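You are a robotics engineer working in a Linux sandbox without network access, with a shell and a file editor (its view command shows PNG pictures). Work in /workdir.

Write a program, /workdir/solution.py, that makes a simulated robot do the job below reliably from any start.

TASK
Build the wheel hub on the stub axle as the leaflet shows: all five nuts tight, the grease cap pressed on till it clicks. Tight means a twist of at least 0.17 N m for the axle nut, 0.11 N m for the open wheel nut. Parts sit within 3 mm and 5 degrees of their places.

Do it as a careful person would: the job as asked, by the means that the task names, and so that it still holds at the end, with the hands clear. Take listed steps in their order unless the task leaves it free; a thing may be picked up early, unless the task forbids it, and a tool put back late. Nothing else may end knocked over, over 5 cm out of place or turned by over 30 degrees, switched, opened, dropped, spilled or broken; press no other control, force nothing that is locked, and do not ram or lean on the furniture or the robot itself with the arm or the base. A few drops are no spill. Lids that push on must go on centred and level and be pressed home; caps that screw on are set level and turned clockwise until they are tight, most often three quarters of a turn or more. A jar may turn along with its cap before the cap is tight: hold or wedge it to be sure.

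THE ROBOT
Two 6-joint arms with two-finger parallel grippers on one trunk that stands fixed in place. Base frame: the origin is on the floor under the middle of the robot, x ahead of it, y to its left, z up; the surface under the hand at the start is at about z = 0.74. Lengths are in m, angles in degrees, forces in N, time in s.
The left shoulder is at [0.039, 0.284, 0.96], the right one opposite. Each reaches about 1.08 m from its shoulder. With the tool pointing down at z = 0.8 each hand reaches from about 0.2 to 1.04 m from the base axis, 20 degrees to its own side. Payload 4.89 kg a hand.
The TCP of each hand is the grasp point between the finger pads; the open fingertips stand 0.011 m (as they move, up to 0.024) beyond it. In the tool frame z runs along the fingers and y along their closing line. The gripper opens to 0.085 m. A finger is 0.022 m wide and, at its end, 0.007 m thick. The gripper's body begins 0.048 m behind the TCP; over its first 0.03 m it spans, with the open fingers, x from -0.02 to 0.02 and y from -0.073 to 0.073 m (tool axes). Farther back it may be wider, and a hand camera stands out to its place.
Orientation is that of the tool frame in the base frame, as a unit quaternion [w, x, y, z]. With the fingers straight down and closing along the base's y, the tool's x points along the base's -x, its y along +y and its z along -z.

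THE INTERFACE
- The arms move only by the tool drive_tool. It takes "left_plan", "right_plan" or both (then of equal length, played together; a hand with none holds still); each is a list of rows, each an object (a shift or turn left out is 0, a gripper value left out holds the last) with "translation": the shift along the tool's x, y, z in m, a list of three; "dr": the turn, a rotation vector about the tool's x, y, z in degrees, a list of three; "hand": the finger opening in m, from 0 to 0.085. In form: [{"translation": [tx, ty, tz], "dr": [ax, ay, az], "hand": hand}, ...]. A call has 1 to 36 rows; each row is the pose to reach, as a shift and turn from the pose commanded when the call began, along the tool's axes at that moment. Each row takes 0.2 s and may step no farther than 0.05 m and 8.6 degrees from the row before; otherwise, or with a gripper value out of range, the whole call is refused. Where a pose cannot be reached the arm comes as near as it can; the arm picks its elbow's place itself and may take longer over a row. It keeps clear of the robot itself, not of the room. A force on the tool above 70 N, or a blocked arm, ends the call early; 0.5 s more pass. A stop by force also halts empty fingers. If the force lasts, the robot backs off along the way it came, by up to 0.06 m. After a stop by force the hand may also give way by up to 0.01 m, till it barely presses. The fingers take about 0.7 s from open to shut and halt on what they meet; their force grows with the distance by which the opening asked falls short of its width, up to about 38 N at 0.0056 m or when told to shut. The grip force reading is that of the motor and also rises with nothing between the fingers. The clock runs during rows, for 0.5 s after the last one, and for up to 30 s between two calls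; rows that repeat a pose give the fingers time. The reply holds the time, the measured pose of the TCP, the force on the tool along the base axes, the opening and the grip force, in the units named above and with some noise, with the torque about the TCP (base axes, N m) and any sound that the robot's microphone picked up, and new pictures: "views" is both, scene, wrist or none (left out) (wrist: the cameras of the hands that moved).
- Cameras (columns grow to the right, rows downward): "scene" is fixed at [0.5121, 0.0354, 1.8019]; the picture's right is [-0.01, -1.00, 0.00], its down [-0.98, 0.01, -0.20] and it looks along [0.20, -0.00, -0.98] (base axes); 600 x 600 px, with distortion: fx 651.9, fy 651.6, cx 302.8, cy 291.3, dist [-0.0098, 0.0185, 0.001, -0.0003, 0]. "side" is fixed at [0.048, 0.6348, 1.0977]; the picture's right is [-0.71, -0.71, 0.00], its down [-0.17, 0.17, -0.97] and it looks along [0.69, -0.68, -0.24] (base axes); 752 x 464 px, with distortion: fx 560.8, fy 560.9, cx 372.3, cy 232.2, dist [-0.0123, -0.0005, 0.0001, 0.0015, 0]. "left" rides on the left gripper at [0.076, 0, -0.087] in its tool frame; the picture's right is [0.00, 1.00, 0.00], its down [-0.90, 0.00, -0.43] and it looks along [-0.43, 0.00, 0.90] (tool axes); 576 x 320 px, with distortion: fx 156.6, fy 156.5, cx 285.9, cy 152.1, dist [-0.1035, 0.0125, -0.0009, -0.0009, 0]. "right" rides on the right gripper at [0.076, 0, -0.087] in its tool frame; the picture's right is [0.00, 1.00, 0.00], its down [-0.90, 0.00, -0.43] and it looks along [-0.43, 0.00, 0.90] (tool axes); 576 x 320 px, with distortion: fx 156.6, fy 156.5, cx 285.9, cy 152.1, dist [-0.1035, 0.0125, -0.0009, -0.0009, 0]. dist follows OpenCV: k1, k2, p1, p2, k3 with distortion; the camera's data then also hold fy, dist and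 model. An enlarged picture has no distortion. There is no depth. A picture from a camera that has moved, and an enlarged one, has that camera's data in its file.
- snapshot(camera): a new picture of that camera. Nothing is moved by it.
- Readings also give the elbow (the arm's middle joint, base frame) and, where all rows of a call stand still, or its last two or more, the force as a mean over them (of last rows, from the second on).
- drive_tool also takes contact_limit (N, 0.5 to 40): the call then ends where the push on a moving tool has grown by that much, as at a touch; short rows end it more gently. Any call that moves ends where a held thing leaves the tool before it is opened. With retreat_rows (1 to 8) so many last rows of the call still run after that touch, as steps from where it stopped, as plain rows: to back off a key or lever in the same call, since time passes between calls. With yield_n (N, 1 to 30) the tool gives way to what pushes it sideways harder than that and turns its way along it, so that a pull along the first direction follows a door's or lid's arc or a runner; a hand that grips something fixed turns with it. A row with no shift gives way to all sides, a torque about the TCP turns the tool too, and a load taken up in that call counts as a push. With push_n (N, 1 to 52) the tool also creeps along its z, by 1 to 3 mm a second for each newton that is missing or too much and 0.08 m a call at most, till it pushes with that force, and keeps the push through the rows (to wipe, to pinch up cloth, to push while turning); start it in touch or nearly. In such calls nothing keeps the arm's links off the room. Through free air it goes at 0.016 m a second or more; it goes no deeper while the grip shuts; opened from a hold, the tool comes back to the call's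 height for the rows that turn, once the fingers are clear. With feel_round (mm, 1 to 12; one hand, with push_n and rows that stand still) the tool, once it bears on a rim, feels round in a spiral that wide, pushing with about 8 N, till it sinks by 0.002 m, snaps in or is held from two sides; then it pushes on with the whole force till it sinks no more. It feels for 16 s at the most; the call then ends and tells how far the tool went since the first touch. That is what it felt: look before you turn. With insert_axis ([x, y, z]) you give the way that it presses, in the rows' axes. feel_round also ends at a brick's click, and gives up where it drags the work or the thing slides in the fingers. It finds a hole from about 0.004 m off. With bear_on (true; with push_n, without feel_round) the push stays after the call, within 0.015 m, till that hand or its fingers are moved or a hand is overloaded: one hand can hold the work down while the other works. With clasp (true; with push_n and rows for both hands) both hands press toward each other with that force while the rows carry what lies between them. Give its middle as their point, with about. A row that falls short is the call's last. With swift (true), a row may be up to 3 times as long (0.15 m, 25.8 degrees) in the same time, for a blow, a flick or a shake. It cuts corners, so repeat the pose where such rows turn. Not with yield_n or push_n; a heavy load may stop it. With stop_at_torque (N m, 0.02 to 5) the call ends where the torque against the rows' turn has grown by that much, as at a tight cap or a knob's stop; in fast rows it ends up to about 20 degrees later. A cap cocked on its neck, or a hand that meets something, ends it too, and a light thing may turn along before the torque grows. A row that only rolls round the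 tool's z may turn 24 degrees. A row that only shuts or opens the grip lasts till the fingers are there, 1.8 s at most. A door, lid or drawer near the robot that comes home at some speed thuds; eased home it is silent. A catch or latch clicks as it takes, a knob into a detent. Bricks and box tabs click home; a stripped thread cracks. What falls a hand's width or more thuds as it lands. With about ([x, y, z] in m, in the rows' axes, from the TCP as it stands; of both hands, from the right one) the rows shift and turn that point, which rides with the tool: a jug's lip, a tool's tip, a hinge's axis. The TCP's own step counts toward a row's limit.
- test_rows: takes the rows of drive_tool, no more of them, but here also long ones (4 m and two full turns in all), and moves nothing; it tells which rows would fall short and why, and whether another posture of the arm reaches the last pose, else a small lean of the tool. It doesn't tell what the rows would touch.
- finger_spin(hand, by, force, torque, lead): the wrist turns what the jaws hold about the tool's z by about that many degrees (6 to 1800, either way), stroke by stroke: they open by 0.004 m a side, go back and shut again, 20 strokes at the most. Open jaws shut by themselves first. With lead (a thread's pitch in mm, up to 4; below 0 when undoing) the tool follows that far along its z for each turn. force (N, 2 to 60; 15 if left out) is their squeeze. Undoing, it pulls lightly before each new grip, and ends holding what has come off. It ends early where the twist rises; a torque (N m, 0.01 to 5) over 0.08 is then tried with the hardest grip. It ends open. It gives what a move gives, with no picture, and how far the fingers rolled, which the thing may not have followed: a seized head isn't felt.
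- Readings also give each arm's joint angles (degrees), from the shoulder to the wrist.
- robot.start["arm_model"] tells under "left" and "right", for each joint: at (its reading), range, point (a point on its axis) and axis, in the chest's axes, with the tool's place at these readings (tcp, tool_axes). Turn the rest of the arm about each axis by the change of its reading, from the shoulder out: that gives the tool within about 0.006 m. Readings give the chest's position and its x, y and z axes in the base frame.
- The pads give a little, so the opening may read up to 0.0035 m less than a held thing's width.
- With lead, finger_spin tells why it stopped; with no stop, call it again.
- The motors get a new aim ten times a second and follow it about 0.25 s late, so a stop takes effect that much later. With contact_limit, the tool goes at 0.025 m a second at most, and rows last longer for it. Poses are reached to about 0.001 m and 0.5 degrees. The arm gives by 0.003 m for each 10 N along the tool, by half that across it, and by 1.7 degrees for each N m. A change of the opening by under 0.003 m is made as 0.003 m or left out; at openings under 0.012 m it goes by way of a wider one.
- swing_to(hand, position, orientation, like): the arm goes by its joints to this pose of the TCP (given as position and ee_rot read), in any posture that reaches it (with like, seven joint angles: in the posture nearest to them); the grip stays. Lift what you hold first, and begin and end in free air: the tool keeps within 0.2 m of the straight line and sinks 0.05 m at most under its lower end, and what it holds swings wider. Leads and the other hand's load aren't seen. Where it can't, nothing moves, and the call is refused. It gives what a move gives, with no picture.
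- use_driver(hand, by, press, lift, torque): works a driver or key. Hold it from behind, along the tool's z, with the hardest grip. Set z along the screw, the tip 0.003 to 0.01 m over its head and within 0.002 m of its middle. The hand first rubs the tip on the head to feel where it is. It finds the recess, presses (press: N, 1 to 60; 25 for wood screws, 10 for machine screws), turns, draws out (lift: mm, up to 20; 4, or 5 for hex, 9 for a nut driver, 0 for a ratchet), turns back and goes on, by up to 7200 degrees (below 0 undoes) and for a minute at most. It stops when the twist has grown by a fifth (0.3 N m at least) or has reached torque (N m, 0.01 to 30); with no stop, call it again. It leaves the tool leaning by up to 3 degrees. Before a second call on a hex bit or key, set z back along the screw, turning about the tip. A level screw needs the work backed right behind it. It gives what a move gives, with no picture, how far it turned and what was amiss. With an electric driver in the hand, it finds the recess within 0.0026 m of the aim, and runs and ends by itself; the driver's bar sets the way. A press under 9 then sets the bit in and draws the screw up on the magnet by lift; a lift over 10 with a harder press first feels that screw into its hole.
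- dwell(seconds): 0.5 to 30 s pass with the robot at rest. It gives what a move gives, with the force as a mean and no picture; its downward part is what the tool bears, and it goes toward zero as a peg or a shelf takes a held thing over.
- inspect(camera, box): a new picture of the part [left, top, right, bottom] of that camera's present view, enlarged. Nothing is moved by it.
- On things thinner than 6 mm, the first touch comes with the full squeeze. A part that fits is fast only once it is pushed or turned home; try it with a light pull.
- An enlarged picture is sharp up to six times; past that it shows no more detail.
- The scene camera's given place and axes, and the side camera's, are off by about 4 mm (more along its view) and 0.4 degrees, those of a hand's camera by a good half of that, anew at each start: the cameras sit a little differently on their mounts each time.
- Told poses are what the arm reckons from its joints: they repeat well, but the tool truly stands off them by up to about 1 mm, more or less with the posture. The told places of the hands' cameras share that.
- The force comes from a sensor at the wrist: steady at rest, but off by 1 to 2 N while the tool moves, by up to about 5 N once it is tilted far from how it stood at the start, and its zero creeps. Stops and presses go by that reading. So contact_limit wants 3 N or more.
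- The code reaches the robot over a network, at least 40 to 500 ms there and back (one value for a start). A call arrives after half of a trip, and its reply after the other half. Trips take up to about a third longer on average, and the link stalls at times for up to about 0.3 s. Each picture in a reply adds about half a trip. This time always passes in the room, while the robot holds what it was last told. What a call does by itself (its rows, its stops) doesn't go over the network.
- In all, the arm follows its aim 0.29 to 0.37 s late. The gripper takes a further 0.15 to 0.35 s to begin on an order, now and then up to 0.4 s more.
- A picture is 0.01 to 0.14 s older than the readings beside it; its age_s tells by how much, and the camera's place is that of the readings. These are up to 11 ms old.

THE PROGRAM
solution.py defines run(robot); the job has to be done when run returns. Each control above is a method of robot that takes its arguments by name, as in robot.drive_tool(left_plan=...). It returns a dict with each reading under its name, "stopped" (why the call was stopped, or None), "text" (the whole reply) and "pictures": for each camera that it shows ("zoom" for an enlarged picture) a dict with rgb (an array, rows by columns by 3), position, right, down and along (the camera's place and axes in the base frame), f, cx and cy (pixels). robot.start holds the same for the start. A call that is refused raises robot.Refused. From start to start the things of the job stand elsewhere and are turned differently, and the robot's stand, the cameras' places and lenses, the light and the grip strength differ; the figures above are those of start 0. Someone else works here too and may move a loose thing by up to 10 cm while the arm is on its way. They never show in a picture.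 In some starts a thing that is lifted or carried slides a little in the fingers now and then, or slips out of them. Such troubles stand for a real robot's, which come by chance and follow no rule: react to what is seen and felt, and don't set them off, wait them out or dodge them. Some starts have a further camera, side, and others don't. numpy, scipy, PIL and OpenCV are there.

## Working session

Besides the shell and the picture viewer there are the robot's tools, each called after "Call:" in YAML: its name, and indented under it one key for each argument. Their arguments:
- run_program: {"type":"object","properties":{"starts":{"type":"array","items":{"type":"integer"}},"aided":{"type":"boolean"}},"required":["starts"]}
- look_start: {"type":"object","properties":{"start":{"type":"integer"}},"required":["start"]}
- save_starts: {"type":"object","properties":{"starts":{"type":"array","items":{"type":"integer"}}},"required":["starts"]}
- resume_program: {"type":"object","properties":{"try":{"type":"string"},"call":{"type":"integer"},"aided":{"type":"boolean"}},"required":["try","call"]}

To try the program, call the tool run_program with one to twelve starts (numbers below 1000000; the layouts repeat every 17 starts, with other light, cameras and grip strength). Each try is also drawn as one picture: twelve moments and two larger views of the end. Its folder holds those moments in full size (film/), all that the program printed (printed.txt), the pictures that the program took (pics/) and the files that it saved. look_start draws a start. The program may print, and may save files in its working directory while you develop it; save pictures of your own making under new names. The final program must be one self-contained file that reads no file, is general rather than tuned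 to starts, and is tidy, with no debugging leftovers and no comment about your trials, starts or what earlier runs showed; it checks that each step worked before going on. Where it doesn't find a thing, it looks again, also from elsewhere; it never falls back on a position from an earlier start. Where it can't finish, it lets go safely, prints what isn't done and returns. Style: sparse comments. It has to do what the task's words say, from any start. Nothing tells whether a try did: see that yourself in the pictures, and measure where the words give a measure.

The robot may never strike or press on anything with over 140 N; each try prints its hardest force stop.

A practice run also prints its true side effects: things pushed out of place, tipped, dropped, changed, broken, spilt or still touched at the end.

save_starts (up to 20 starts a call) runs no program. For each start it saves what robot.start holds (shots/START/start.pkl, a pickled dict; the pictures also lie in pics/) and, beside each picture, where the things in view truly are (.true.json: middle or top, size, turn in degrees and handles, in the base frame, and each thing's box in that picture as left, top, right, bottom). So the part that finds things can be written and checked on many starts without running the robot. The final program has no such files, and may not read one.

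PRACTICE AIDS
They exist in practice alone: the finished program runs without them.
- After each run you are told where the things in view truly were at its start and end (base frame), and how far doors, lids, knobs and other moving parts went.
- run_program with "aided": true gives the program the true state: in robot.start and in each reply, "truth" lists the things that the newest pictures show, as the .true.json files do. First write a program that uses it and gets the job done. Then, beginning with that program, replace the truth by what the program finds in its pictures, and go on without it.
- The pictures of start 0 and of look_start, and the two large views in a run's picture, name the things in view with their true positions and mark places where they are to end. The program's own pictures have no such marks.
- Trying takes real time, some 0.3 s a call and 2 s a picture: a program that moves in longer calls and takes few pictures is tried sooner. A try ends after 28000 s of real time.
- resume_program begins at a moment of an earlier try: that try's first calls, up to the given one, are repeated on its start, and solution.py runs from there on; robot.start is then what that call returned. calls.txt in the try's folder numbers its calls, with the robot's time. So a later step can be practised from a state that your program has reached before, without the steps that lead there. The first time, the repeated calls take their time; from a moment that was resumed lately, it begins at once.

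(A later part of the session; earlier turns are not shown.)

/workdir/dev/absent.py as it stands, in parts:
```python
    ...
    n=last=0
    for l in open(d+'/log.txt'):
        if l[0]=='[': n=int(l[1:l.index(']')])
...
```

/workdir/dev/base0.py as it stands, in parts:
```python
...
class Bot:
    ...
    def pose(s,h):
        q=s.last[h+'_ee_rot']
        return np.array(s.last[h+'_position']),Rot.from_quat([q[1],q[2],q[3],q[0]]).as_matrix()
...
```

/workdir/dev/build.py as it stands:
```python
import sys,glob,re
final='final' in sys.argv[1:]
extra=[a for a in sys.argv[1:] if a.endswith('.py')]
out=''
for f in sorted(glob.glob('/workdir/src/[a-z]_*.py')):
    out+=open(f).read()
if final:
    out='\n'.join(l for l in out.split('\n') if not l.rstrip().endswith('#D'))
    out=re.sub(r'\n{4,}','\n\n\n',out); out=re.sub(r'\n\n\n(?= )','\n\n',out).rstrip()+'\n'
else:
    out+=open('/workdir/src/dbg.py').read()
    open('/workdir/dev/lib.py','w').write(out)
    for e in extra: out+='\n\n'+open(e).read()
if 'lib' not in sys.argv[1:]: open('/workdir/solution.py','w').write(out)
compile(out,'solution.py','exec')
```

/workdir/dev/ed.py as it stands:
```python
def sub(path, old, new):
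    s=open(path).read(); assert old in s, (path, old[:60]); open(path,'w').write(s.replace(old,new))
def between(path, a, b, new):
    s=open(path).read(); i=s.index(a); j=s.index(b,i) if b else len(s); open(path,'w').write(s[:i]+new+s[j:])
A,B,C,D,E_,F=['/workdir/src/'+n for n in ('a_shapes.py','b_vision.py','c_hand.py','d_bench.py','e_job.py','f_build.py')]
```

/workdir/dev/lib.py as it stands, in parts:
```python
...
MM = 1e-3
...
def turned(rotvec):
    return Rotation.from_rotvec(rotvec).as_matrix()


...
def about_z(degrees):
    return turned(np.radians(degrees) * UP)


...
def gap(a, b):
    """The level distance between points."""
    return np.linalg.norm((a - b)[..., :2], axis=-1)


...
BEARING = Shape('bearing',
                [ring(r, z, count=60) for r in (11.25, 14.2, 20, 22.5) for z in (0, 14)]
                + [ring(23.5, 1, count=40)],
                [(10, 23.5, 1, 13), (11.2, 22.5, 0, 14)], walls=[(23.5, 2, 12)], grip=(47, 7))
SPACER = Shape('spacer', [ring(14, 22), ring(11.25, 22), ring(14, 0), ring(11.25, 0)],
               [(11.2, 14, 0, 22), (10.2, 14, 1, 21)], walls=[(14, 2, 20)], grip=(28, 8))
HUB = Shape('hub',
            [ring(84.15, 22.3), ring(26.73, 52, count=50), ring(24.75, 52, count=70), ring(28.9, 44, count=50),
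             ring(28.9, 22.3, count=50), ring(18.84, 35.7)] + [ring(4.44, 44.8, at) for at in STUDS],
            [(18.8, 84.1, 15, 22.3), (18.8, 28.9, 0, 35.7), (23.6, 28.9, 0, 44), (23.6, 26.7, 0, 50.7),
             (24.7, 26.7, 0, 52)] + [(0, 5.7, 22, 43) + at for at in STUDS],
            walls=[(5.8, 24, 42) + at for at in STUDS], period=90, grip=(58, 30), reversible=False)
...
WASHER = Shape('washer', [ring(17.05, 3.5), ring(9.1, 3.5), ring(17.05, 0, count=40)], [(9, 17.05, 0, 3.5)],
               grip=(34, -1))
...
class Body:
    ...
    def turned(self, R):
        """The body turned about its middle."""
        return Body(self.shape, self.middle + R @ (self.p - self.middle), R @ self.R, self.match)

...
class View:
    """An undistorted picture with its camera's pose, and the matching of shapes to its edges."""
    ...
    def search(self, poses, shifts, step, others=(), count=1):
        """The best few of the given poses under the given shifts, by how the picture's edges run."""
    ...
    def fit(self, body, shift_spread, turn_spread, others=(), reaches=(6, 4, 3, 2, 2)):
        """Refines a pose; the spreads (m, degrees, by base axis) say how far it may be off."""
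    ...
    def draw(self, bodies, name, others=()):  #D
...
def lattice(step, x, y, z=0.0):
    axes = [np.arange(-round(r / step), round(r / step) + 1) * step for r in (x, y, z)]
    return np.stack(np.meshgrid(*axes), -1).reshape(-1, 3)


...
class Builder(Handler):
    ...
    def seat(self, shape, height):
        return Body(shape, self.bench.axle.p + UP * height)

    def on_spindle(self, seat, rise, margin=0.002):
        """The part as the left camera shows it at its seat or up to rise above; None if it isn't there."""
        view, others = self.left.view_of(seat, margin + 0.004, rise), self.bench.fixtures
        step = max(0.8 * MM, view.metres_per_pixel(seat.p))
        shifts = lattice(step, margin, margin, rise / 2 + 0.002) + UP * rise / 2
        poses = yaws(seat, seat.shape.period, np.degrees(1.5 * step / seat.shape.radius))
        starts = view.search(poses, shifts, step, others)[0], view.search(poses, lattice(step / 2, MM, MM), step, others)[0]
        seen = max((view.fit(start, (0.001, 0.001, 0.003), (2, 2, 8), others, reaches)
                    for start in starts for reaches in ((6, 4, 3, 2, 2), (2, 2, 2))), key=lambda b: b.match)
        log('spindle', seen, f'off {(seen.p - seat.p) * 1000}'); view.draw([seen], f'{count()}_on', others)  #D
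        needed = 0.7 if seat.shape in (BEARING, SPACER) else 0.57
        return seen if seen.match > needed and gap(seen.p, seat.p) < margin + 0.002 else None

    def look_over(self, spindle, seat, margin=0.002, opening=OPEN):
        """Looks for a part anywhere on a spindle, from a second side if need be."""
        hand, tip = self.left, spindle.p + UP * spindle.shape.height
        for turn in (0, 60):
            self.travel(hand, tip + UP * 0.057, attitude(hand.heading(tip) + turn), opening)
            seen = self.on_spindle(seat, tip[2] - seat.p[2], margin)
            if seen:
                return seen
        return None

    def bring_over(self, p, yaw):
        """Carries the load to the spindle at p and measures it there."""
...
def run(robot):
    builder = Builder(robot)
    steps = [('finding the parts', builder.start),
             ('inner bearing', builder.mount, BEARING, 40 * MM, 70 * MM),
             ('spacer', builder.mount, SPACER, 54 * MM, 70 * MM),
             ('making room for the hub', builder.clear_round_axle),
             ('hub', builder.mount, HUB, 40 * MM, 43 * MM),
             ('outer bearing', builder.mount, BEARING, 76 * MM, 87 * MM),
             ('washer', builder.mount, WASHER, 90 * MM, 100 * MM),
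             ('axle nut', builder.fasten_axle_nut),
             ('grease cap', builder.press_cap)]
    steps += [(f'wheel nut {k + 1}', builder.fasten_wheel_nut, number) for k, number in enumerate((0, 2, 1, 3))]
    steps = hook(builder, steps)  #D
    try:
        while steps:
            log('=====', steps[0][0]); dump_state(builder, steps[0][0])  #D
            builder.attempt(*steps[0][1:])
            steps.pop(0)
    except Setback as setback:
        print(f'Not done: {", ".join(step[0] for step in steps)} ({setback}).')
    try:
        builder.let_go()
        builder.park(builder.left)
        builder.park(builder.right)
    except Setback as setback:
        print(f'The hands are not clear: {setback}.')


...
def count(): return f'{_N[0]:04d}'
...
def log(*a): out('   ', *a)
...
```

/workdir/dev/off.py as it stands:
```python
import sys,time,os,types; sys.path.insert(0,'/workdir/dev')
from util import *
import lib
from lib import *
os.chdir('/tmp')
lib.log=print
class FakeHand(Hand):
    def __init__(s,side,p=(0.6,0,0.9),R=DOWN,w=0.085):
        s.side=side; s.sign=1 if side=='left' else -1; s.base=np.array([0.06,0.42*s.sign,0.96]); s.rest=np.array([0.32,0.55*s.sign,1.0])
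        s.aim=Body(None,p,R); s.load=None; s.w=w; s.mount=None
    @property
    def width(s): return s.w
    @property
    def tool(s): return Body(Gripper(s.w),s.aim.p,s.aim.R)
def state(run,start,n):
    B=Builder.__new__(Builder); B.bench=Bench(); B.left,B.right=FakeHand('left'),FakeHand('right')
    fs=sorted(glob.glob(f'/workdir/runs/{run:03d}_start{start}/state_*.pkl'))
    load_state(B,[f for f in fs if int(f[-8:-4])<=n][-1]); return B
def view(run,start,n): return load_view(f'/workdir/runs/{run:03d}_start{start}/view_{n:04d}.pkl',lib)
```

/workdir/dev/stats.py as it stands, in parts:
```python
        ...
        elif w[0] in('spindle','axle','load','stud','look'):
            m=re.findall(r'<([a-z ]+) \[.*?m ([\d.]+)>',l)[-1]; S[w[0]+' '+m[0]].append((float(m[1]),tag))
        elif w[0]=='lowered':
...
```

```bash
cd /workdir && python3 dev/build.py lib && cat > dev/cock.py <<'EOF'
import sys,re; sys.path.insert(0,'/workdir/dev')
from off import *
lib.keep=lambda *a:None
got=[]; lib.log=lambda *a: got.append(a[1])
View.draw=lambda *a:None
rows=[]
for d in sorted(glob.glob('/workdir/runs/01[5-9]_start*')+glob.glob('/workdir/runs/02*_start*')):
    run,s=int(d.split('/')[-1][:3]),int(d.split('start')[1])
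    n=0; step=''
    if not os.path.exists(d+'/log.txt'): continue
    for l in open(d+'/log.txt'):
        if l[0]=='[': n=int(l[1:l.index(']')])
        elif '=====' in l: step=l.split('===== ')[1].strip()
        elif 'spindle' in l and step in ('outer bearing','inner bearing','spacer','washer','hub'):
            off=list(map(float,re.search(r'off \[([^\]]*)\]',l).group(1).split())); m=float(re.search(r' m ([\d.]+)>',l).group(1))
            if off[2]>2.5 or (m<0.8 and 'bearing' in step): rows.append((run,s,n+1,step,m,off))
print(len(rows))
H={'inner bearing':(BEARING,40),'spacer':(SPACER,54),'hub':(HUB,40),'outer bearing':(BEARING,76),'washer':(WASHER,90)}
for run,s,n,step,m,off in rows:
    if run==20 and s==60 and n>200: continue
    try: v=view(run,s,n); B=state(run,s,n)
    except Exception as e: continue
    B.left.view_of=lambda *a:v
    sh,h=H[step]; seat=B.seat(sh,h*MM); t=time.time(); r=B.on_spindle(seat,(108.6-h)*MM)
    print(run,s,n,step,m,off,'->',got[-1],((got[-1].p-seat.p)*1000).round(1),r is not None,f'{time.time()-t:.1f}s')
EOF
python3 dev/cock.py
```

```text
69
15 31 191 outer bearing 0.41 [-1.52, -0.87, -1.36] -> <bearing [769.3 148.4 814. ] yaw -0.0 lean [-0.3 -0.5] m 0.43> [-1.5 -0.9 -1.5] False 0.2s
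15 31 226 washer 0.75 [-0.6, 0.59, 2.7] -> <washer [770.9 149.6 830. ] yaw 0.0 lean [-0.2 -0.1] m 0.93> [0.1 0.3 0.4] True 0.1s
15 31 238 washer 0.71 [-0.57, 0.61, 2.81] -> <washer [770.9 149.6 830. ] yaw 0.0 lean [-0.2 -0.1] m 0.92> [0.1 0.4 0.5] True 0.1s
15 31 244 washer 0.7 [-0.58, 0.74, 3.31] -> <washer [771.  149.8 830.3] yaw 0.2 lean [-0.2 -0.3] m 0.92> [0.2 0.5 0.8] True 0.1s
15 31 264 washer 0.71 [-0.54, 0.61, 3.19] -> <washer [771.  149.6 830.1] yaw 0.0 lean [-0.2 -0.1] m 0.93> [0.2 0.3 0.6] True 0.1s
15 31 266 washer 0.73 [-0.58, 0.6, 3.3] -> <washer [771.1 149.6 830.1] yaw 0.1 lean [-0.2 -0.2] m 0.93> [0.3 0.3 0.6] True 0.1s
15 31 272 washer 0.72 [-0.59, 0.69, 3.25] -> <washer [771.  149.7 830.3] yaw 0.1 lean [-0.2 -0.2] m 0.93> [0.2 0.4 0.7] True 0.1s
15 31 278 washer 0.72 [-0.58, 0.55, 3.74] -> <washer [771.1 149.5 830.5] yaw 0.1 lean [-0.2 -0.3] m 0.93> [0.3 0.2 1. ] True 0.1s
15 31 284 washer 0.7 [-0.6, 0.69, 3.56] -> <washer [771.1 149.6 830.3] yaw 0.0 lean [-0.2 -0.3] m 0.92> [0.3 0.3 0.7] True 0.1s
15 31 306 washer 0.73 [-0.6, 0.66, 3.47] -> <washer [771.1 149.6 830.2] yaw 0.0 lean [-0.2 -0.2] m 0.92> [0.3 0.3 0.7] True 0.1s
15 31 312 washer 0.74 [-0.57, 0.63, 3.62] -> <washer [771.1 149.6 830.4] yaw 0.1 lean [-0.2 -0.2] m 0.94> [0.3 0.3 0.9] True 0.1s
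15 31 318 washer 0.75 [-0.58, 0.68, 4.15] -> <washer [771.5 149.6 830.2] yaw 0.0 lean [-0.2  0.1] m 0.92> [0.7 0.3 0.6] True 0.1s
15 31 324 washer 0.83 [-0.61, 0.76, 3.36] -> <washer [771.1 149.8 830.2] yaw -0.0 lean [-0.2 -0.1] m 0.92> [0.3 0.5 0.6] True 0.1s
15 31 344 washer 0.76 [-0.5, 0.67, 4.33] -> <washer [771.5 149.6 830.5] yaw 0.0 lean [-0.2  0.1] m 0.91> [0.7 0.3 1. ] True 0.1s
15 31 352 washer 0.8 [-0.63, 0.67, 4.09] -> <washer [771.4 149.6 830.3] yaw 0.0 lean [-0.2  0.1] m 0.93> [0.6 0.3 0.8] True 0.1s
15 33 55 inner bearing 0.28 [0.9, 2.32, -2.82] -> <bearing [821.8 102.4 776.6] yaw -2.3 lean [-0.3  0.4] m 0.28> [ 0.9  2.3 -2.8] False 0.1s
15 33 141 outer bearing 0.9 [1.12, -0.04, 6.25] -> <bearing [822.1 100.  821.7] yaw 0.0 lean [2.4 4.3] m 0.90> [ 1.1 -0.   6.3] True 0.2s
15 34 165 outer bearing 0.91 [-0.03, 0.53, 9.57] -> <bearing [720.4 100.7 823.9] yaw -3.7 lean [-4.3  1. ] m 0.91> [-0.   0.5  9.6] True 0.2s
15 35 57 spacer 0.93 [-0.44, 0.76, 2.91] -> <spacer [819.7 100.4 795.7] yaw 3.6 lean [ 0.3 -0.5] m 0.93> [-0.4  0.8  2.9] True 0.1s
15 38 156 outer bearing 0.93 [0.9, 0.13, 3.65] -> <bearing [672.   99.6 819.1] yaw -0.7 lean [1.2 2.8] m 0.94> [0.7 0.2 4.1] True 0.2s
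18 43 137 outer bearing 0.92 [0.61, 0.11, 6.39] -> <bearing [722.6  99.6 821.7] yaw 0.9 lean [1.5 4.3] m 0.92> [0.6 0.1 6.4] True 0.2s
18 44 48 inner bearing 0.29 [-1.6, 1.7, -2.11] -> <bearing [719.2 251.2 777.6] yaw -0.0 lean [ 0.2 -0.7] m 0.29> [-1.6  1.7 -2.1] False 0.1s
18 47 116 outer bearing 0.44 [-0.86, 0.02, -1.48] -> <bearing [719.5 150.  813.9] yaw 0.3 lean [0.5 1.8] m 0.44> [-0.9  0.  -1.5] False 0.2s
18 48 164 outer bearing 0.5 [-1.04, 0.18, 0.36] -> <bearing [769.7 150.4 815.3] yaw 0.0 lean [0.5 0.5] m 0.50> [-1.   0.2  0.4] False 0.2s
18 49 108 outer bearing 0.95 [0.65, -0.48, 7.16] -> <bearing [721.9  49.6 821.8] yaw -0.1 lean [1.5 5.3] m 0.95> [ 0.6 -0.5  7.2] True 0.2s
18 50 111 outer bearing 0.91 [0.94, -0.06, 6.05] -> <bearing [821.9  99.8 821.6] yaw 0.2 lean [2.7 4. ] m 0.91> [ 0.9 -0.1  6.1] True 0.2s
18 51 146 outer bearing 0.9 [0.93, -0.3, 5.19] -> <bearing [721.8  99.5 820.7] yaw 0.6 lean [4.2 0.3] m 0.90> [ 0.9 -0.3  5.2] True 0.2s
20 53 50 inner bearing 0.25 [1.04, 1.83, -2.76] -> <bearing [771.6 151.1 776.5] yaw -0.1 lean [0.4 0.5] m 0.25> [ 1.   1.8 -2.8] False 0.2s
20 53 52 inner bearing 0.25 [-0.54, 1.52, -0.64] -> <bearing [770.1 150.8 778.6] yaw 0.0 lean [-0.4  0.3] m 0.25> [-0.5  1.5 -0.6] False 0.1s
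20 57 159 outer bearing 0.98 [0.71, 0.19, 7.6] -> <bearing [822.  149.4 823. ] yaw -0.1 lean [-4.2  4.2] m 0.98> [0.7 0.2 7.6] True 0.2s
20 59 50 inner bearing 0.24 [0.36, 1.09, -0.31] -> <bearing [821.2 251.2 778. ] yaw -0.0 lean [-0.1  0.5] m 0.24> [ 0.4  1.1 -0.3] False 0.1s
20 59 52 inner bearing 0.23 [-1.54, -1.97, -3.01] -> <bearing [819.3 248.2 775.3] yaw -0.1 lean [ 0.5 -0.1] m 0.23> [-1.5 -2.  -3. ] False 0.1s
20 60 175 outer bearing 0.46 [-1.2, 0.45, -0.66] -> <bearing [720.4 100.  814.7] yaw 0.0 lean [0.1 1. ] m 0.46> [-1.2  0.4 -0.7] False 0.2s
20 60 177 outer bearing 0.45 [-1.64, -0.27, 0.45] -> <bearing [720.   99.3 815.8] yaw -0.1 lean [-0.5  0.4] m 0.45> [-1.6 -0.3  0.5] False 0.2s
20 61 129 outer bearing 0.45 [-1.36, -0.77, -1.65] -> <bearing [719.8 248.9 813.6] yaw 0.3 lean [ 0.5 -0.5] m 0.45> [-1.4 -0.8 -1.6] False 0.2s
20 61 131 outer bearing 0.38 [-0.92, -1.16, -0.6] -> <bearing [720.3 248.5 814.7] yaw -0.0 lean [0.  0.3] m 0.38> [-0.9 -1.2 -0.6] False 0.2s
20 61 163 outer bearing 0.91 [0.74, 0.28, 3.75] -> <bearing [721.9 249.9 819. ] yaw 0.0 lean [2.5 1. ] m 0.91> [0.7 0.3 3.8] True 0.2s
21 56 116 outer bearing 0.91 [0.89, 0.49, 4.12] -> <bearing [721.7 149.8 819.1] yaw -0.3 lean [-0.1  2.9] m 0.91> [0.9 0.5 4.1] True 0.2s
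21 65 179 outer bearing 0.77 [0.37, 0.19, 0.32] -> <bearing [770.4 150.7 815. ] yaw 0.0 lean [ 0.3 -0.1] m 0.78> [0.6 0.2 0.1] True 0.2s
21 66 121 outer bearing 0.92 [0.96, 0.34, 5.0] -> <bearing [721.5  49.6 820.2] yaw -0.6 lean [2.9 2.2] m 0.92> [1.  0.3 5. ] True 0.2s
21 67 128 outer bearing 0.94 [0.8, 0.22, 6.15] -> <bearing [822.6  99.6 822.8] yaw 0.2 lean [1.6 3.9] m 0.94> [0.8 0.2 6.2] True 0.2s
21 69 170 outer bearing 0.76 [1.27, 0.01, 5.19] -> <bearing [821.7  99.  820.3] yaw -0.0 lean [2.3 2.7] m 0.76> [1.3 0.  5.2] True 0.2s
21 71 114 outer bearing 0.95 [1.11, 0.17, 3.85] -> <bearing [721.4 199.6 819.1] yaw -0.1 lean [2.3 1.8] m 0.95> [1.1 0.2 3.8] True 0.2s
21 72 44 inner bearing 0.27 [0.8, 0.44, -0.09] -> <bearing [671.7  99.6 780.1] yaw -0.0 lean [0.1 0.4] m 0.27> [ 0.8  0.4 -0.1] False 0.1s
21 72 46 inner bearing 0.26 [0.97, 0.5, 0.06] -> <bearing [671.8  99.7 780.3] yaw 0.0 lean [-0.   0.5] m 0.26> [1.  0.5 0.1] False 0.1s
21 73 50 inner bearing 0.26 [-1.53, 1.77, -1.85] -> <bearing [719.  151.6 776.5] yaw -0.0 lean [ 0.4 -0.6] m 0.26> [-1.5  1.8 -1.8] False 0.1s
21 73 52 inner bearing 0.22 [0.4, 0.87, 1.04] -> <bearing [720.9 150.7 779.4] yaw -0.0 lean [-0.1  0.2] m 0.22> [0.4 0.9 1. ] False 0.1s
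21 74 179 outer bearing 0.47 [-1.87, 1.04, 0.26] -> <bearing [819.  150.5 815.5] yaw -0.0 lean [ 0.7 -0.5] m 0.47> [-1.9  1.   0.3] False 0.2s
21 74 181 outer bearing 0.44 [-0.92, -0.7, 0.57] -> <bearing [819.9 148.8 815.8] yaw 0.0 lean [-0.2  0.3] m 0.44> [-0.9 -0.7  0.6] False 0.2s
21 74 212 outer bearing 0.51 [-1.14, 0.76, -0.1] -> <bearing [819.7 150.3 815.2] yaw -0.0 lean [-0.2  0.8] m 0.51> [-1.1  0.8 -0.1] False 0.2s
21 74 214 outer bearing 0.45 [-1.03, -0.58, 0.85] -> <bearing [819.8 148.9 816.1] yaw 0.0 lean [-0.4  0.7] m 0.45> [-1.  -0.6  0.8] False 0.2s
21 74 246 outer bearing 0.63 [1.67, 0.74, 7.91] -> <bearing [822.5 150.2 823.2] yaw -1.6 lean [0.2 2.3] m 0.63> [1.7 0.7 7.9] False 0.2s
21 74 248 outer bearing 0.83 [0.81, 1.79, 5.3] -> <bearing [821.6 151.3 820.6] yaw -0.1 lean [-1.6  5.8] m 0.83> [0.8 1.8 5.3] True 0.2s
```

```bash
cd /workdir && cp -r src src_old6 && cat > /tmp/e.py <<'EOF'
import sys; sys.path.insert(0,'/workdir/dev')
from ed import *
between(F,"        starts = view.search(poses, shifts, step, others)[0]","        log('spindle'",
'''        cocked = [seat.turned(turned(about_z(a) @ [np.radians(5), 0, 0])) for a in range(0, 360, 45)]
        trials = [(poses, shifts), (poses, lattice(step / 2, MM, MM))] + [(cocked, shifts)] * (seat.shape is BEARING)
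        starts = [view.search(*trial, step, others)[0] for trial in trials]
        seen = max((view.fit(start, (0.001, 0.001, 0.003), (2, 2, 8), others, reaches)
                    for start in starts for reaches in ((6, 4, 3, 2, 2), (2, 2, 2))), key=lambda b: b.match)
''')
EOF
python3 /tmp/e.py && python3 dev/build.py lib && python3 dev/cock.py | grep bearing; python3 dev/absent.py
```

```text
15 31 191 outer bearing 0.41 [-1.52, -0.87, -1.36] -> <bearing [769.8 149.2 814.7] yaw -2.4 lean [ 3.2 -3.7] m 0.48> [-1.  -0.  -0.8] False 0.3s
15 33 55 inner bearing 0.28 [0.9, 2.32, -2.82] -> <bearing [820.1 102.  777.6] yaw -0.1 lean [-0.1 -5. ] m 0.33> [-0.9  1.9 -1.8] False 0.3s
15 33 141 outer bearing 0.9 [1.12, -0.04, 6.25] -> <bearing [821.7 100.2 822.2] yaw 1.8 lean [3.  4.9] m 0.91> [0.7 0.2 6.8] True 0.3s
15 34 165 outer bearing 0.91 [-0.03, 0.53, 9.57] -> <bearing [721.  100.1 822.4] yaw -1.4 lean [-6.   1.1] m 0.95> [ 0.6 -0.   8.1] True 0.3s
15 38 156 outer bearing 0.93 [0.9, 0.13, 3.65] -> <bearing [671.   99.8 820.6] yaw -3.9 lean [1.3 3.9] m 0.95> [-0.3  0.4  5.6] True 0.3s
18 43 137 outer bearing 0.92 [0.61, 0.11, 6.39] -> <bearing [722.1  99.7 822.4] yaw -1.8 lean [1.6 5.1] m 0.94> [0.1 0.2 7.1] True 0.3s
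18 44 48 inner bearing 0.29 [-1.6, 1.7, -2.11] -> <bearing [719.5 251.8 777.4] yaw -0.4 lean [ 2.9 -3.2] m 0.36> [-1.3  2.3 -2.3] False 0.3s
18 47 116 outer bearing 0.44 [-0.86, 0.02, -1.48] -> <bearing [719.6 150.2 814.1] yaw -1.7 lean [ 4.2 -2.7] m 0.50> [-0.8  0.2 -1.3] False 0.3s
18 48 164 outer bearing 0.5 [-1.04, 0.18, 0.36] -> <bearing [769.7 150.4 815.3] yaw 0.0 lean [0.5 0.5] m 0.50> [-1.   0.2  0.4] False 0.3s
18 49 108 outer bearing 0.95 [0.65, -0.48, 7.16] -> <bearing [721.9  49.6 821.8] yaw -0.1 lean [1.5 5.3] m 0.95> [ 0.6 -0.5  7.2] True 0.3s
18 50 111 outer bearing 0.91 [0.94, -0.06, 6.05] -> <bearing [821.3 100.  822.5] yaw 1.6 lean [3.3 4.9] m 0.93> [0.3 0.2 7. ] True 0.3s
18 51 146 outer bearing 0.9 [0.93, -0.3, 5.19] -> <bearing [721.4  99.9 821.4] yaw 0.8 lean [5.5 0.6] m 0.92> [0.5 0.1 5.9] True 0.3s
20 53 50 inner bearing 0.25 [1.04, 1.83, -2.76] -> <bearing [769.6 150.9 777.5] yaw 0.1 lean [ 0.1 -5.1] m 0.30> [-1.   1.7 -1.8] False 0.3s
20 53 52 inner bearing 0.25 [-0.54, 1.52, -0.64] -> <bearing [770.1 150.8 778.6] yaw 0.0 lean [-0.4  0.3] m 0.25> [-0.5  1.5 -0.6] False 0.3s
20 57 159 outer bearing 0.98 [0.71, 0.19, 7.6] -> <bearing [821.8 149.3 823.2] yaw -0.4 lean [-4.8  4.5] m 0.98> [0.6 0.1 7.8] True 0.3s
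20 59 50 inner bearing 0.24 [0.36, 1.09, -0.31] -> <bearing [819.6 252.2 776.4] yaw -0.2 lean [ 3.5 -3.6] m 0.31> [-1.3  2.1 -1.9] False 0.3s
20 59 52 inner bearing 0.23 [-1.54, -1.97, -3.01] -> <bearing [821.1 248.8 777.3] yaw 0.2 lean [ 4.  -3.7] m 0.27> [ 0.2 -1.3 -1. ] False 0.3s
20 60 175 outer bearing 0.46 [-1.2, 0.45, -0.66] -> <bearing [720.4 100.  814.7] yaw 0.0 lean [0.1 1. ] m 0.46> [-1.2  0.4 -0.7] False 0.3s
20 60 177 outer bearing 0.45 [-1.64, -0.27, 0.45] -> <bearing [720.   99.3 815.8] yaw -0.1 lean [-0.5  0.4] m 0.45> [-1.6 -0.3  0.5] False 0.3s
20 61 129 outer bearing 0.45 [-1.36, -0.77, -1.65] -> <bearing [719.8 248.9 813.6] yaw 0.3 lean [ 0.5 -0.5] m 0.45> [-1.4 -0.8 -1.6] False 0.3s
20 61 131 outer bearing 0.38 [-0.92, -1.16, -0.6] -> <bearing [720.1 248.8 814.2] yaw 1.1 lean [ 1.  -5.3] m 0.43> [-1.  -0.9 -1.1] False 0.3s
20 61 163 outer bearing 0.91 [0.74, 0.28, 3.75] -> <bearing [721.1 250.2 820.4] yaw -4.1 lean [3.5 1.8] m 0.91> [-0.1  0.6  5.1] True 0.3s
21 56 116 outer bearing 0.91 [0.89, 0.49, 4.12] -> <bearing [720.6 150.1 820.7] yaw 0.6 lean [-0.1  4.5] m 0.92> [-0.2  0.7  5.7] True 0.3s
21 65 179 outer bearing 0.77 [0.37, 0.19, 0.32] -> <bearing [770.4 150.7 815. ] yaw 0.0 lean [ 0.3 -0.1] m 0.78> [0.6 0.2 0.1] True 0.3s
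21 66 121 outer bearing 0.92 [0.96, 0.34, 5.0] -> <bearing [721.5  49.6 820.2] yaw -0.6 lean [2.9 2.2] m 0.92> [1.  0.3 5. ] True 0.3s
21 67 128 outer bearing 0.94 [0.8, 0.22, 6.15] -> <bearing [822.6  99.6 822.8] yaw 0.2 lean [1.6 3.9] m 0.94> [0.8 0.2 6.2] True 0.3s
21 69 170 outer bearing 0.76 [1.27, 0.01, 5.19] -> <bearing [821.   99.5 820.6] yaw 0.3 lean [4.  4.4] m 0.91> [0.5 0.5 5.5] True 0.3s
21 71 114 outer bearing 0.95 [1.11, 0.17, 3.85] -> <bearing [721.4 199.6 819.1] yaw -0.1 lean [2.3 1.8] m 0.95> [1.1 0.2 3.8] True 0.3s
21 72 44 inner bearing 0.27 [0.8, 0.44, -0.09] -> <bearing [670.2 101.1 778.3] yaw 1.4 lean [ 0.3 -5.5] m 0.29> [-0.7  2.  -1.8] False 0.3s
21 72 46 inner bearing 0.26 [0.97, 0.5, 0.06] -> <bearing [670.8  97.9 779.1] yaw -0.3 lean [ 3.9 -4.1] m 0.27> [-0.1 -1.3 -1.1] False 0.3s
21 73 50 inner bearing 0.26 [-1.53, 1.77, -1.85] -> <bearing [719.8 151.6 776.8] yaw 0.2 lean [ 0.2 -4.9] m 0.30> [-0.7  1.7 -1.5] False 0.3s
21 73 52 inner bearing 0.22 [0.4, 0.87, 1.04] -> <bearing [720.6 148.6 777.3] yaw 0.0 lean [ 3.9 -3.7] m 0.26> [ 0.  -1.2 -1. ] False 0.3s
21 74 179 outer bearing 0.47 [-1.87, 1.04, 0.26] -> <bearing [819.  150.5 815.5] yaw -0.0 lean [ 0.7 -0.5] m 0.47> [-1.9  1.   0.3] False 0.3s
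21 74 181 outer bearing 0.44 [-0.92, -0.7, 0.57] -> <bearing [820.1 149.4 814.8] yaw -1.1 lean [-0.9 -5.6] m 0.45> [-0.7 -0.1 -0.5] False 0.3s
21 74 212 outer bearing 0.51 [-1.14, 0.76, -0.1] -> <bearing [819.7 150.3 815.2] yaw -0.0 lean [-0.2  0.8] m 0.51> [-1.1  0.8 -0.1] False 0.3s
21 74 214 outer bearing 0.45 [-1.03, -0.58, 0.85] -> <bearing [819.8 148.9 816.1] yaw 0.0 lean [-0.4  0.7] m 0.45> [-1.  -0.6  0.8] False 0.3s
21 74 246 outer bearing 0.63 [1.67, 0.74, 7.91] -> <bearing [821.4 149.5 821.4] yaw 1.9 lean [-1.8  7.4] m 0.95> [0.5 0.  6.1] True 0.3s
21 74 248 outer bearing 0.83 [0.81, 1.79, 5.3] -> <bearing [821.1 150.9 821.1] yaw -4.1 lean [-2.2  7.2] m 0.87> [0.2 1.4 5.9] True 0.3s
spacer 0.48 0.49 0.49 0.49 0.49 0.5 0.51 0.51 0.51 0.52 0.52 0.52 0.53 0.53 0.53 0.53 0.54 0.54 0.55 0.55 0.55 0.57 0.57 0.59
outer bearing 0.5 0.5 0.51 0.52 0.52 0.52 0.52 0.53 0.53 0.53 0.54 0.54 0.54 0.55 0.55 0.56 0.56 0.56 0.57 0.57 0.57 0.57 0.58 0.59
washer 0.32 0.33 0.33 0.34 0.34 0.34 0.34 0.34 0.34 0.35 0.35 0.35 0.36 0.36 0.36 0.37 0.37 0.38 0.39 0.39 0.41 0.41 0.42
axle nut 0.28 0.29 0.29 0.32 0.32 0.33 0.33 0.33 0.33 0.33 0.34 0.34 0.35 0.36 0.37 0.37 0.38 0.38 0.39 0.4 0.41 0.41 0.45
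```

```bash
cd /workdir && sed -e 's/if off\[2\]>2.5 or (m<0.8 and .bearing. in step)/if off[2]<2.5 and m>0.7 and "bearing" in step/' -e 's/^    print(run,s,n,step.*/    res.append((r.match if r else 0, r.tilt if r else 99,(r.p[2]-seat.p[2])*1000 if r else 99,run,s,n))/' -e 's/^rows=\[\]/rows=[];res=[]/' dev/cock.py > dev/cock2.py && cat >> dev/cock2.py <<'EOF'
a=np.array(res); print(len(a)); print(a[np.argsort(a[:,0])[:5]]); print(a[np.argsort(-a[:,1])[:8]]); print(a[np.argsort(-a[:,2])[:5]])
EOF
python3 dev/cock2.py
```

```text
100
100
[[  0.78   0.32   0.08  21.    65.   179.  ]
 [  0.86   0.31   0.23  21.    73.   141.  ]
 [  0.87   0.08  -0.09  20.    63.   106.  ]
 [  0.87   3.79  -1.02  20.    60.    43.  ]
 [  0.88   0.06  -0.11  18.    45.   154.  ]]
[[  0.92   5.12   2.18  18.    48.   181.  ]
 [  0.94   5.    -2.13  20.    61.   169.  ]
 [  1.     4.99  -1.91  15.    33.   147.  ]
 [  0.93   3.99  -0.87  15.    40.   244.  ]
 [  0.96   3.87  -1.    18.    44.   134.  ]
 [  0.95   3.79  -1.07  15.    36.    39.  ]
 [  0.87   3.79  -1.02  20.    60.    43.  ]
 [  0.9    3.78  -1.09  21.    60.    45.  ]]
[[  0.96   2.47   2.46  21.    71.    43.  ]
 [  0.92   5.12   2.18  18.    48.   181.  ]
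 [  0.95   2.28   2.04  21.    70.   146.  ]
 [  0.97   2.06   1.88  19.     5.    39.  ]
 [  0.99   2.47   1.11  19.     7.    39.  ]]
```

```bash
cd /workdir && cat > /tmp/e.py <<'EOF'
import sys; sys.path.insert(0,'/workdir/dev')
from ed import *
between(F,"        cocked = [seat.turned(","    def look_over",
'''        needed = 0.7 if seat.shape in (BEARING, SPACER) else 0.57
        cocked = [pose.turned(turned(about_z(a) @ [np.radians(5), 0, 0])) for pose in poses for a in range(0, 360, 45)]
        for trials in ([(poses, shifts), (poses, lattice(step / 2, MM, MM))], [(cocked, shifts)]):
            starts = [view.search(*trial, step, others)[0] for trial in trials]
            seen = max((view.fit(start, (0.001, 0.001, 0.003), (2, 2, 8), others, reaches)
                        for start in starts for reaches in ((6, 4, 3, 2, 2), (2, 2, 2))), key=lambda b: b.match)
            log('spindle', seen, f'off {(seen.p - seat.p) * 1000}'); view.draw([seen], f'{count()}_on', others)  #D
            if seen.match > needed and gap(seen.p, seat.p) < margin + 0.002:
                return seen
            if seat.shape is not BEARING:
                break
        return None

''')
sub(F,"cocked = [pose.turned(turned(about_z(a) @ [np.radians(5), 0, 0])) for pose in poses for a in range(0, 360, 45)]","cocked = [seat.turned(turned(about_z(a) @ [np.radians(5), 0, 0])) for a in range(0, 360, 45)]")
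EOF
python3 /tmp/e.py && python3 dev/build.py lib && python3 dev/cock.py | grep bearing | grep True;  python3 dev/cock2.py
```

```text
15 33 141 outer bearing 0.9 [1.12, -0.04, 6.25] -> <bearing [822.1 100.  821.7] yaw 0.0 lean [2.4 4.3] m 0.90> [ 1.1 -0.   6.3] True 0.2s
15 34 165 outer bearing 0.91 [-0.03, 0.53, 9.57] -> <bearing [720.4 100.7 823.9] yaw -3.7 lean [-4.3  1. ] m 0.91> [-0.   0.5  9.6] True 0.2s
15 38 156 outer bearing 0.93 [0.9, 0.13, 3.65] -> <bearing [672.   99.6 819.1] yaw -0.7 lean [1.2 2.8] m 0.94> [0.7 0.2 4.1] True 0.2s
18 43 137 outer bearing 0.92 [0.61, 0.11, 6.39] -> <bearing [722.6  99.6 821.7] yaw 0.9 lean [1.5 4.3] m 0.92> [0.6 0.1 6.4] True 0.2s
18 49 108 outer bearing 0.95 [0.65, -0.48, 7.16] -> <bearing [721.9  49.6 821.8] yaw -0.1 lean [1.5 5.3] m 0.95> [ 0.6 -0.5  7.2] True 0.2s
18 50 111 outer bearing 0.91 [0.94, -0.06, 6.05] -> <bearing [821.9  99.8 821.6] yaw 0.2 lean [2.7 4. ] m 0.91> [ 0.9 -0.1  6.1] True 0.2s
18 51 146 outer bearing 0.9 [0.93, -0.3, 5.19] -> <bearing [721.8  99.5 820.7] yaw 0.6 lean [4.2 0.3] m 0.90> [ 0.9 -0.3  5.2] True 0.2s
20 57 159 outer bearing 0.98 [0.71, 0.19, 7.6] -> <bearing [822.  149.4 823. ] yaw -0.1 lean [-4.2  4.2] m 0.98> [0.7 0.2 7.6] True 0.2s
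20 61 163 outer bearing 0.91 [0.74, 0.28, 3.75] -> <bearing [721.9 249.9 819. ] yaw 0.0 lean [2.5 1. ] m 0.91> [0.7 0.3 3.8] True 0.2s
21 56 116 outer bearing 0.91 [0.89, 0.49, 4.12] -> <bearing [721.7 149.8 819.1] yaw -0.3 lean [-0.1  2.9] m 0.91> [0.9 0.5 4.1] True 0.2s
21 65 179 outer bearing 0.77 [0.37, 0.19, 0.32] -> <bearing [770.4 150.7 815. ] yaw 0.0 lean [ 0.3 -0.1] m 0.78> [0.6 0.2 0.1] True 0.2s
21 66 121 outer bearing 0.92 [0.96, 0.34, 5.0] -> <bearing [721.5  49.6 820.2] yaw -0.6 lean [2.9 2.2] m 0.92> [1.  0.3 5. ] True 0.2s
21 67 128 outer bearing 0.94 [0.8, 0.22, 6.15] -> <bearing [822.6  99.6 822.8] yaw 0.2 lean [1.6 3.9] m 0.94> [0.8 0.2 6.2] True 0.2s
21 69 170 outer bearing 0.76 [1.27, 0.01, 5.19] -> <bearing [821.7  99.  820.3] yaw -0.0 lean [2.3 2.7] m 0.76> [1.3 0.  5.2] True 0.2s
21 71 114 outer bearing 0.95 [1.11, 0.17, 3.85] -> <bearing [721.4 199.6 819.1] yaw -0.1 lean [2.3 1.8] m 0.95> [1.1 0.2 3.8] True 0.2s
21 74 246 outer bearing 0.63 [1.67, 0.74, 7.91] -> <bearing [821.4 149.5 821.4] yaw 1.9 lean [-1.8  7.4] m 0.95> [0.5 0.  6.1] True 0.3s
21 74 248 outer bearing 0.83 [0.81, 1.79, 5.3] -> <bearing [821.6 151.3 820.6] yaw -0.1 lean [-1.6  5.8] m 0.83> [0.8 1.8 5.3] True 0.2s
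100
100
[[  0.78   0.32   0.08  21.    65.   179.  ]
 [  0.85   0.39   0.51  20.    60.    43.  ]
 [  0.86   0.31   0.23  21.    73.   141.  ]
 [  0.87   0.08  -0.09  20.    63.   106.  ]
 [  0.88   0.06  -0.11  18.    45.   154.  ]]
[[  0.91   3.93   1.26  18.    48.   181.  ]
 [  0.95   2.28   2.04  21.    70.   146.  ]
 [  0.93   0.68  -0.54  19.     4.    39.  ]
 [  0.92   0.61  -0.15  15.    38.   162.  ]
 [  0.96   0.6   -0.16  20.    64.    39.  ]
 [  0.92   0.56  -0.06  15.    32.    39.  ]
 [  0.9    0.54   0.1   21.    60.    45.  ]
 [  0.98   0.54  -0.33  18.    48.    56.  ]]
[[  0.95   2.28   2.04  21.    70.   146.  ]
 [  0.91   3.93   1.26  18.    48.   181.  ]
 [  0.95   0.42   1.05  20.    59.    70.  ]
 [  0.96   0.06   0.79  18.    41.    43.  ]
 [  0.85   0.39   0.51  20.    60.    43.  ]]
```

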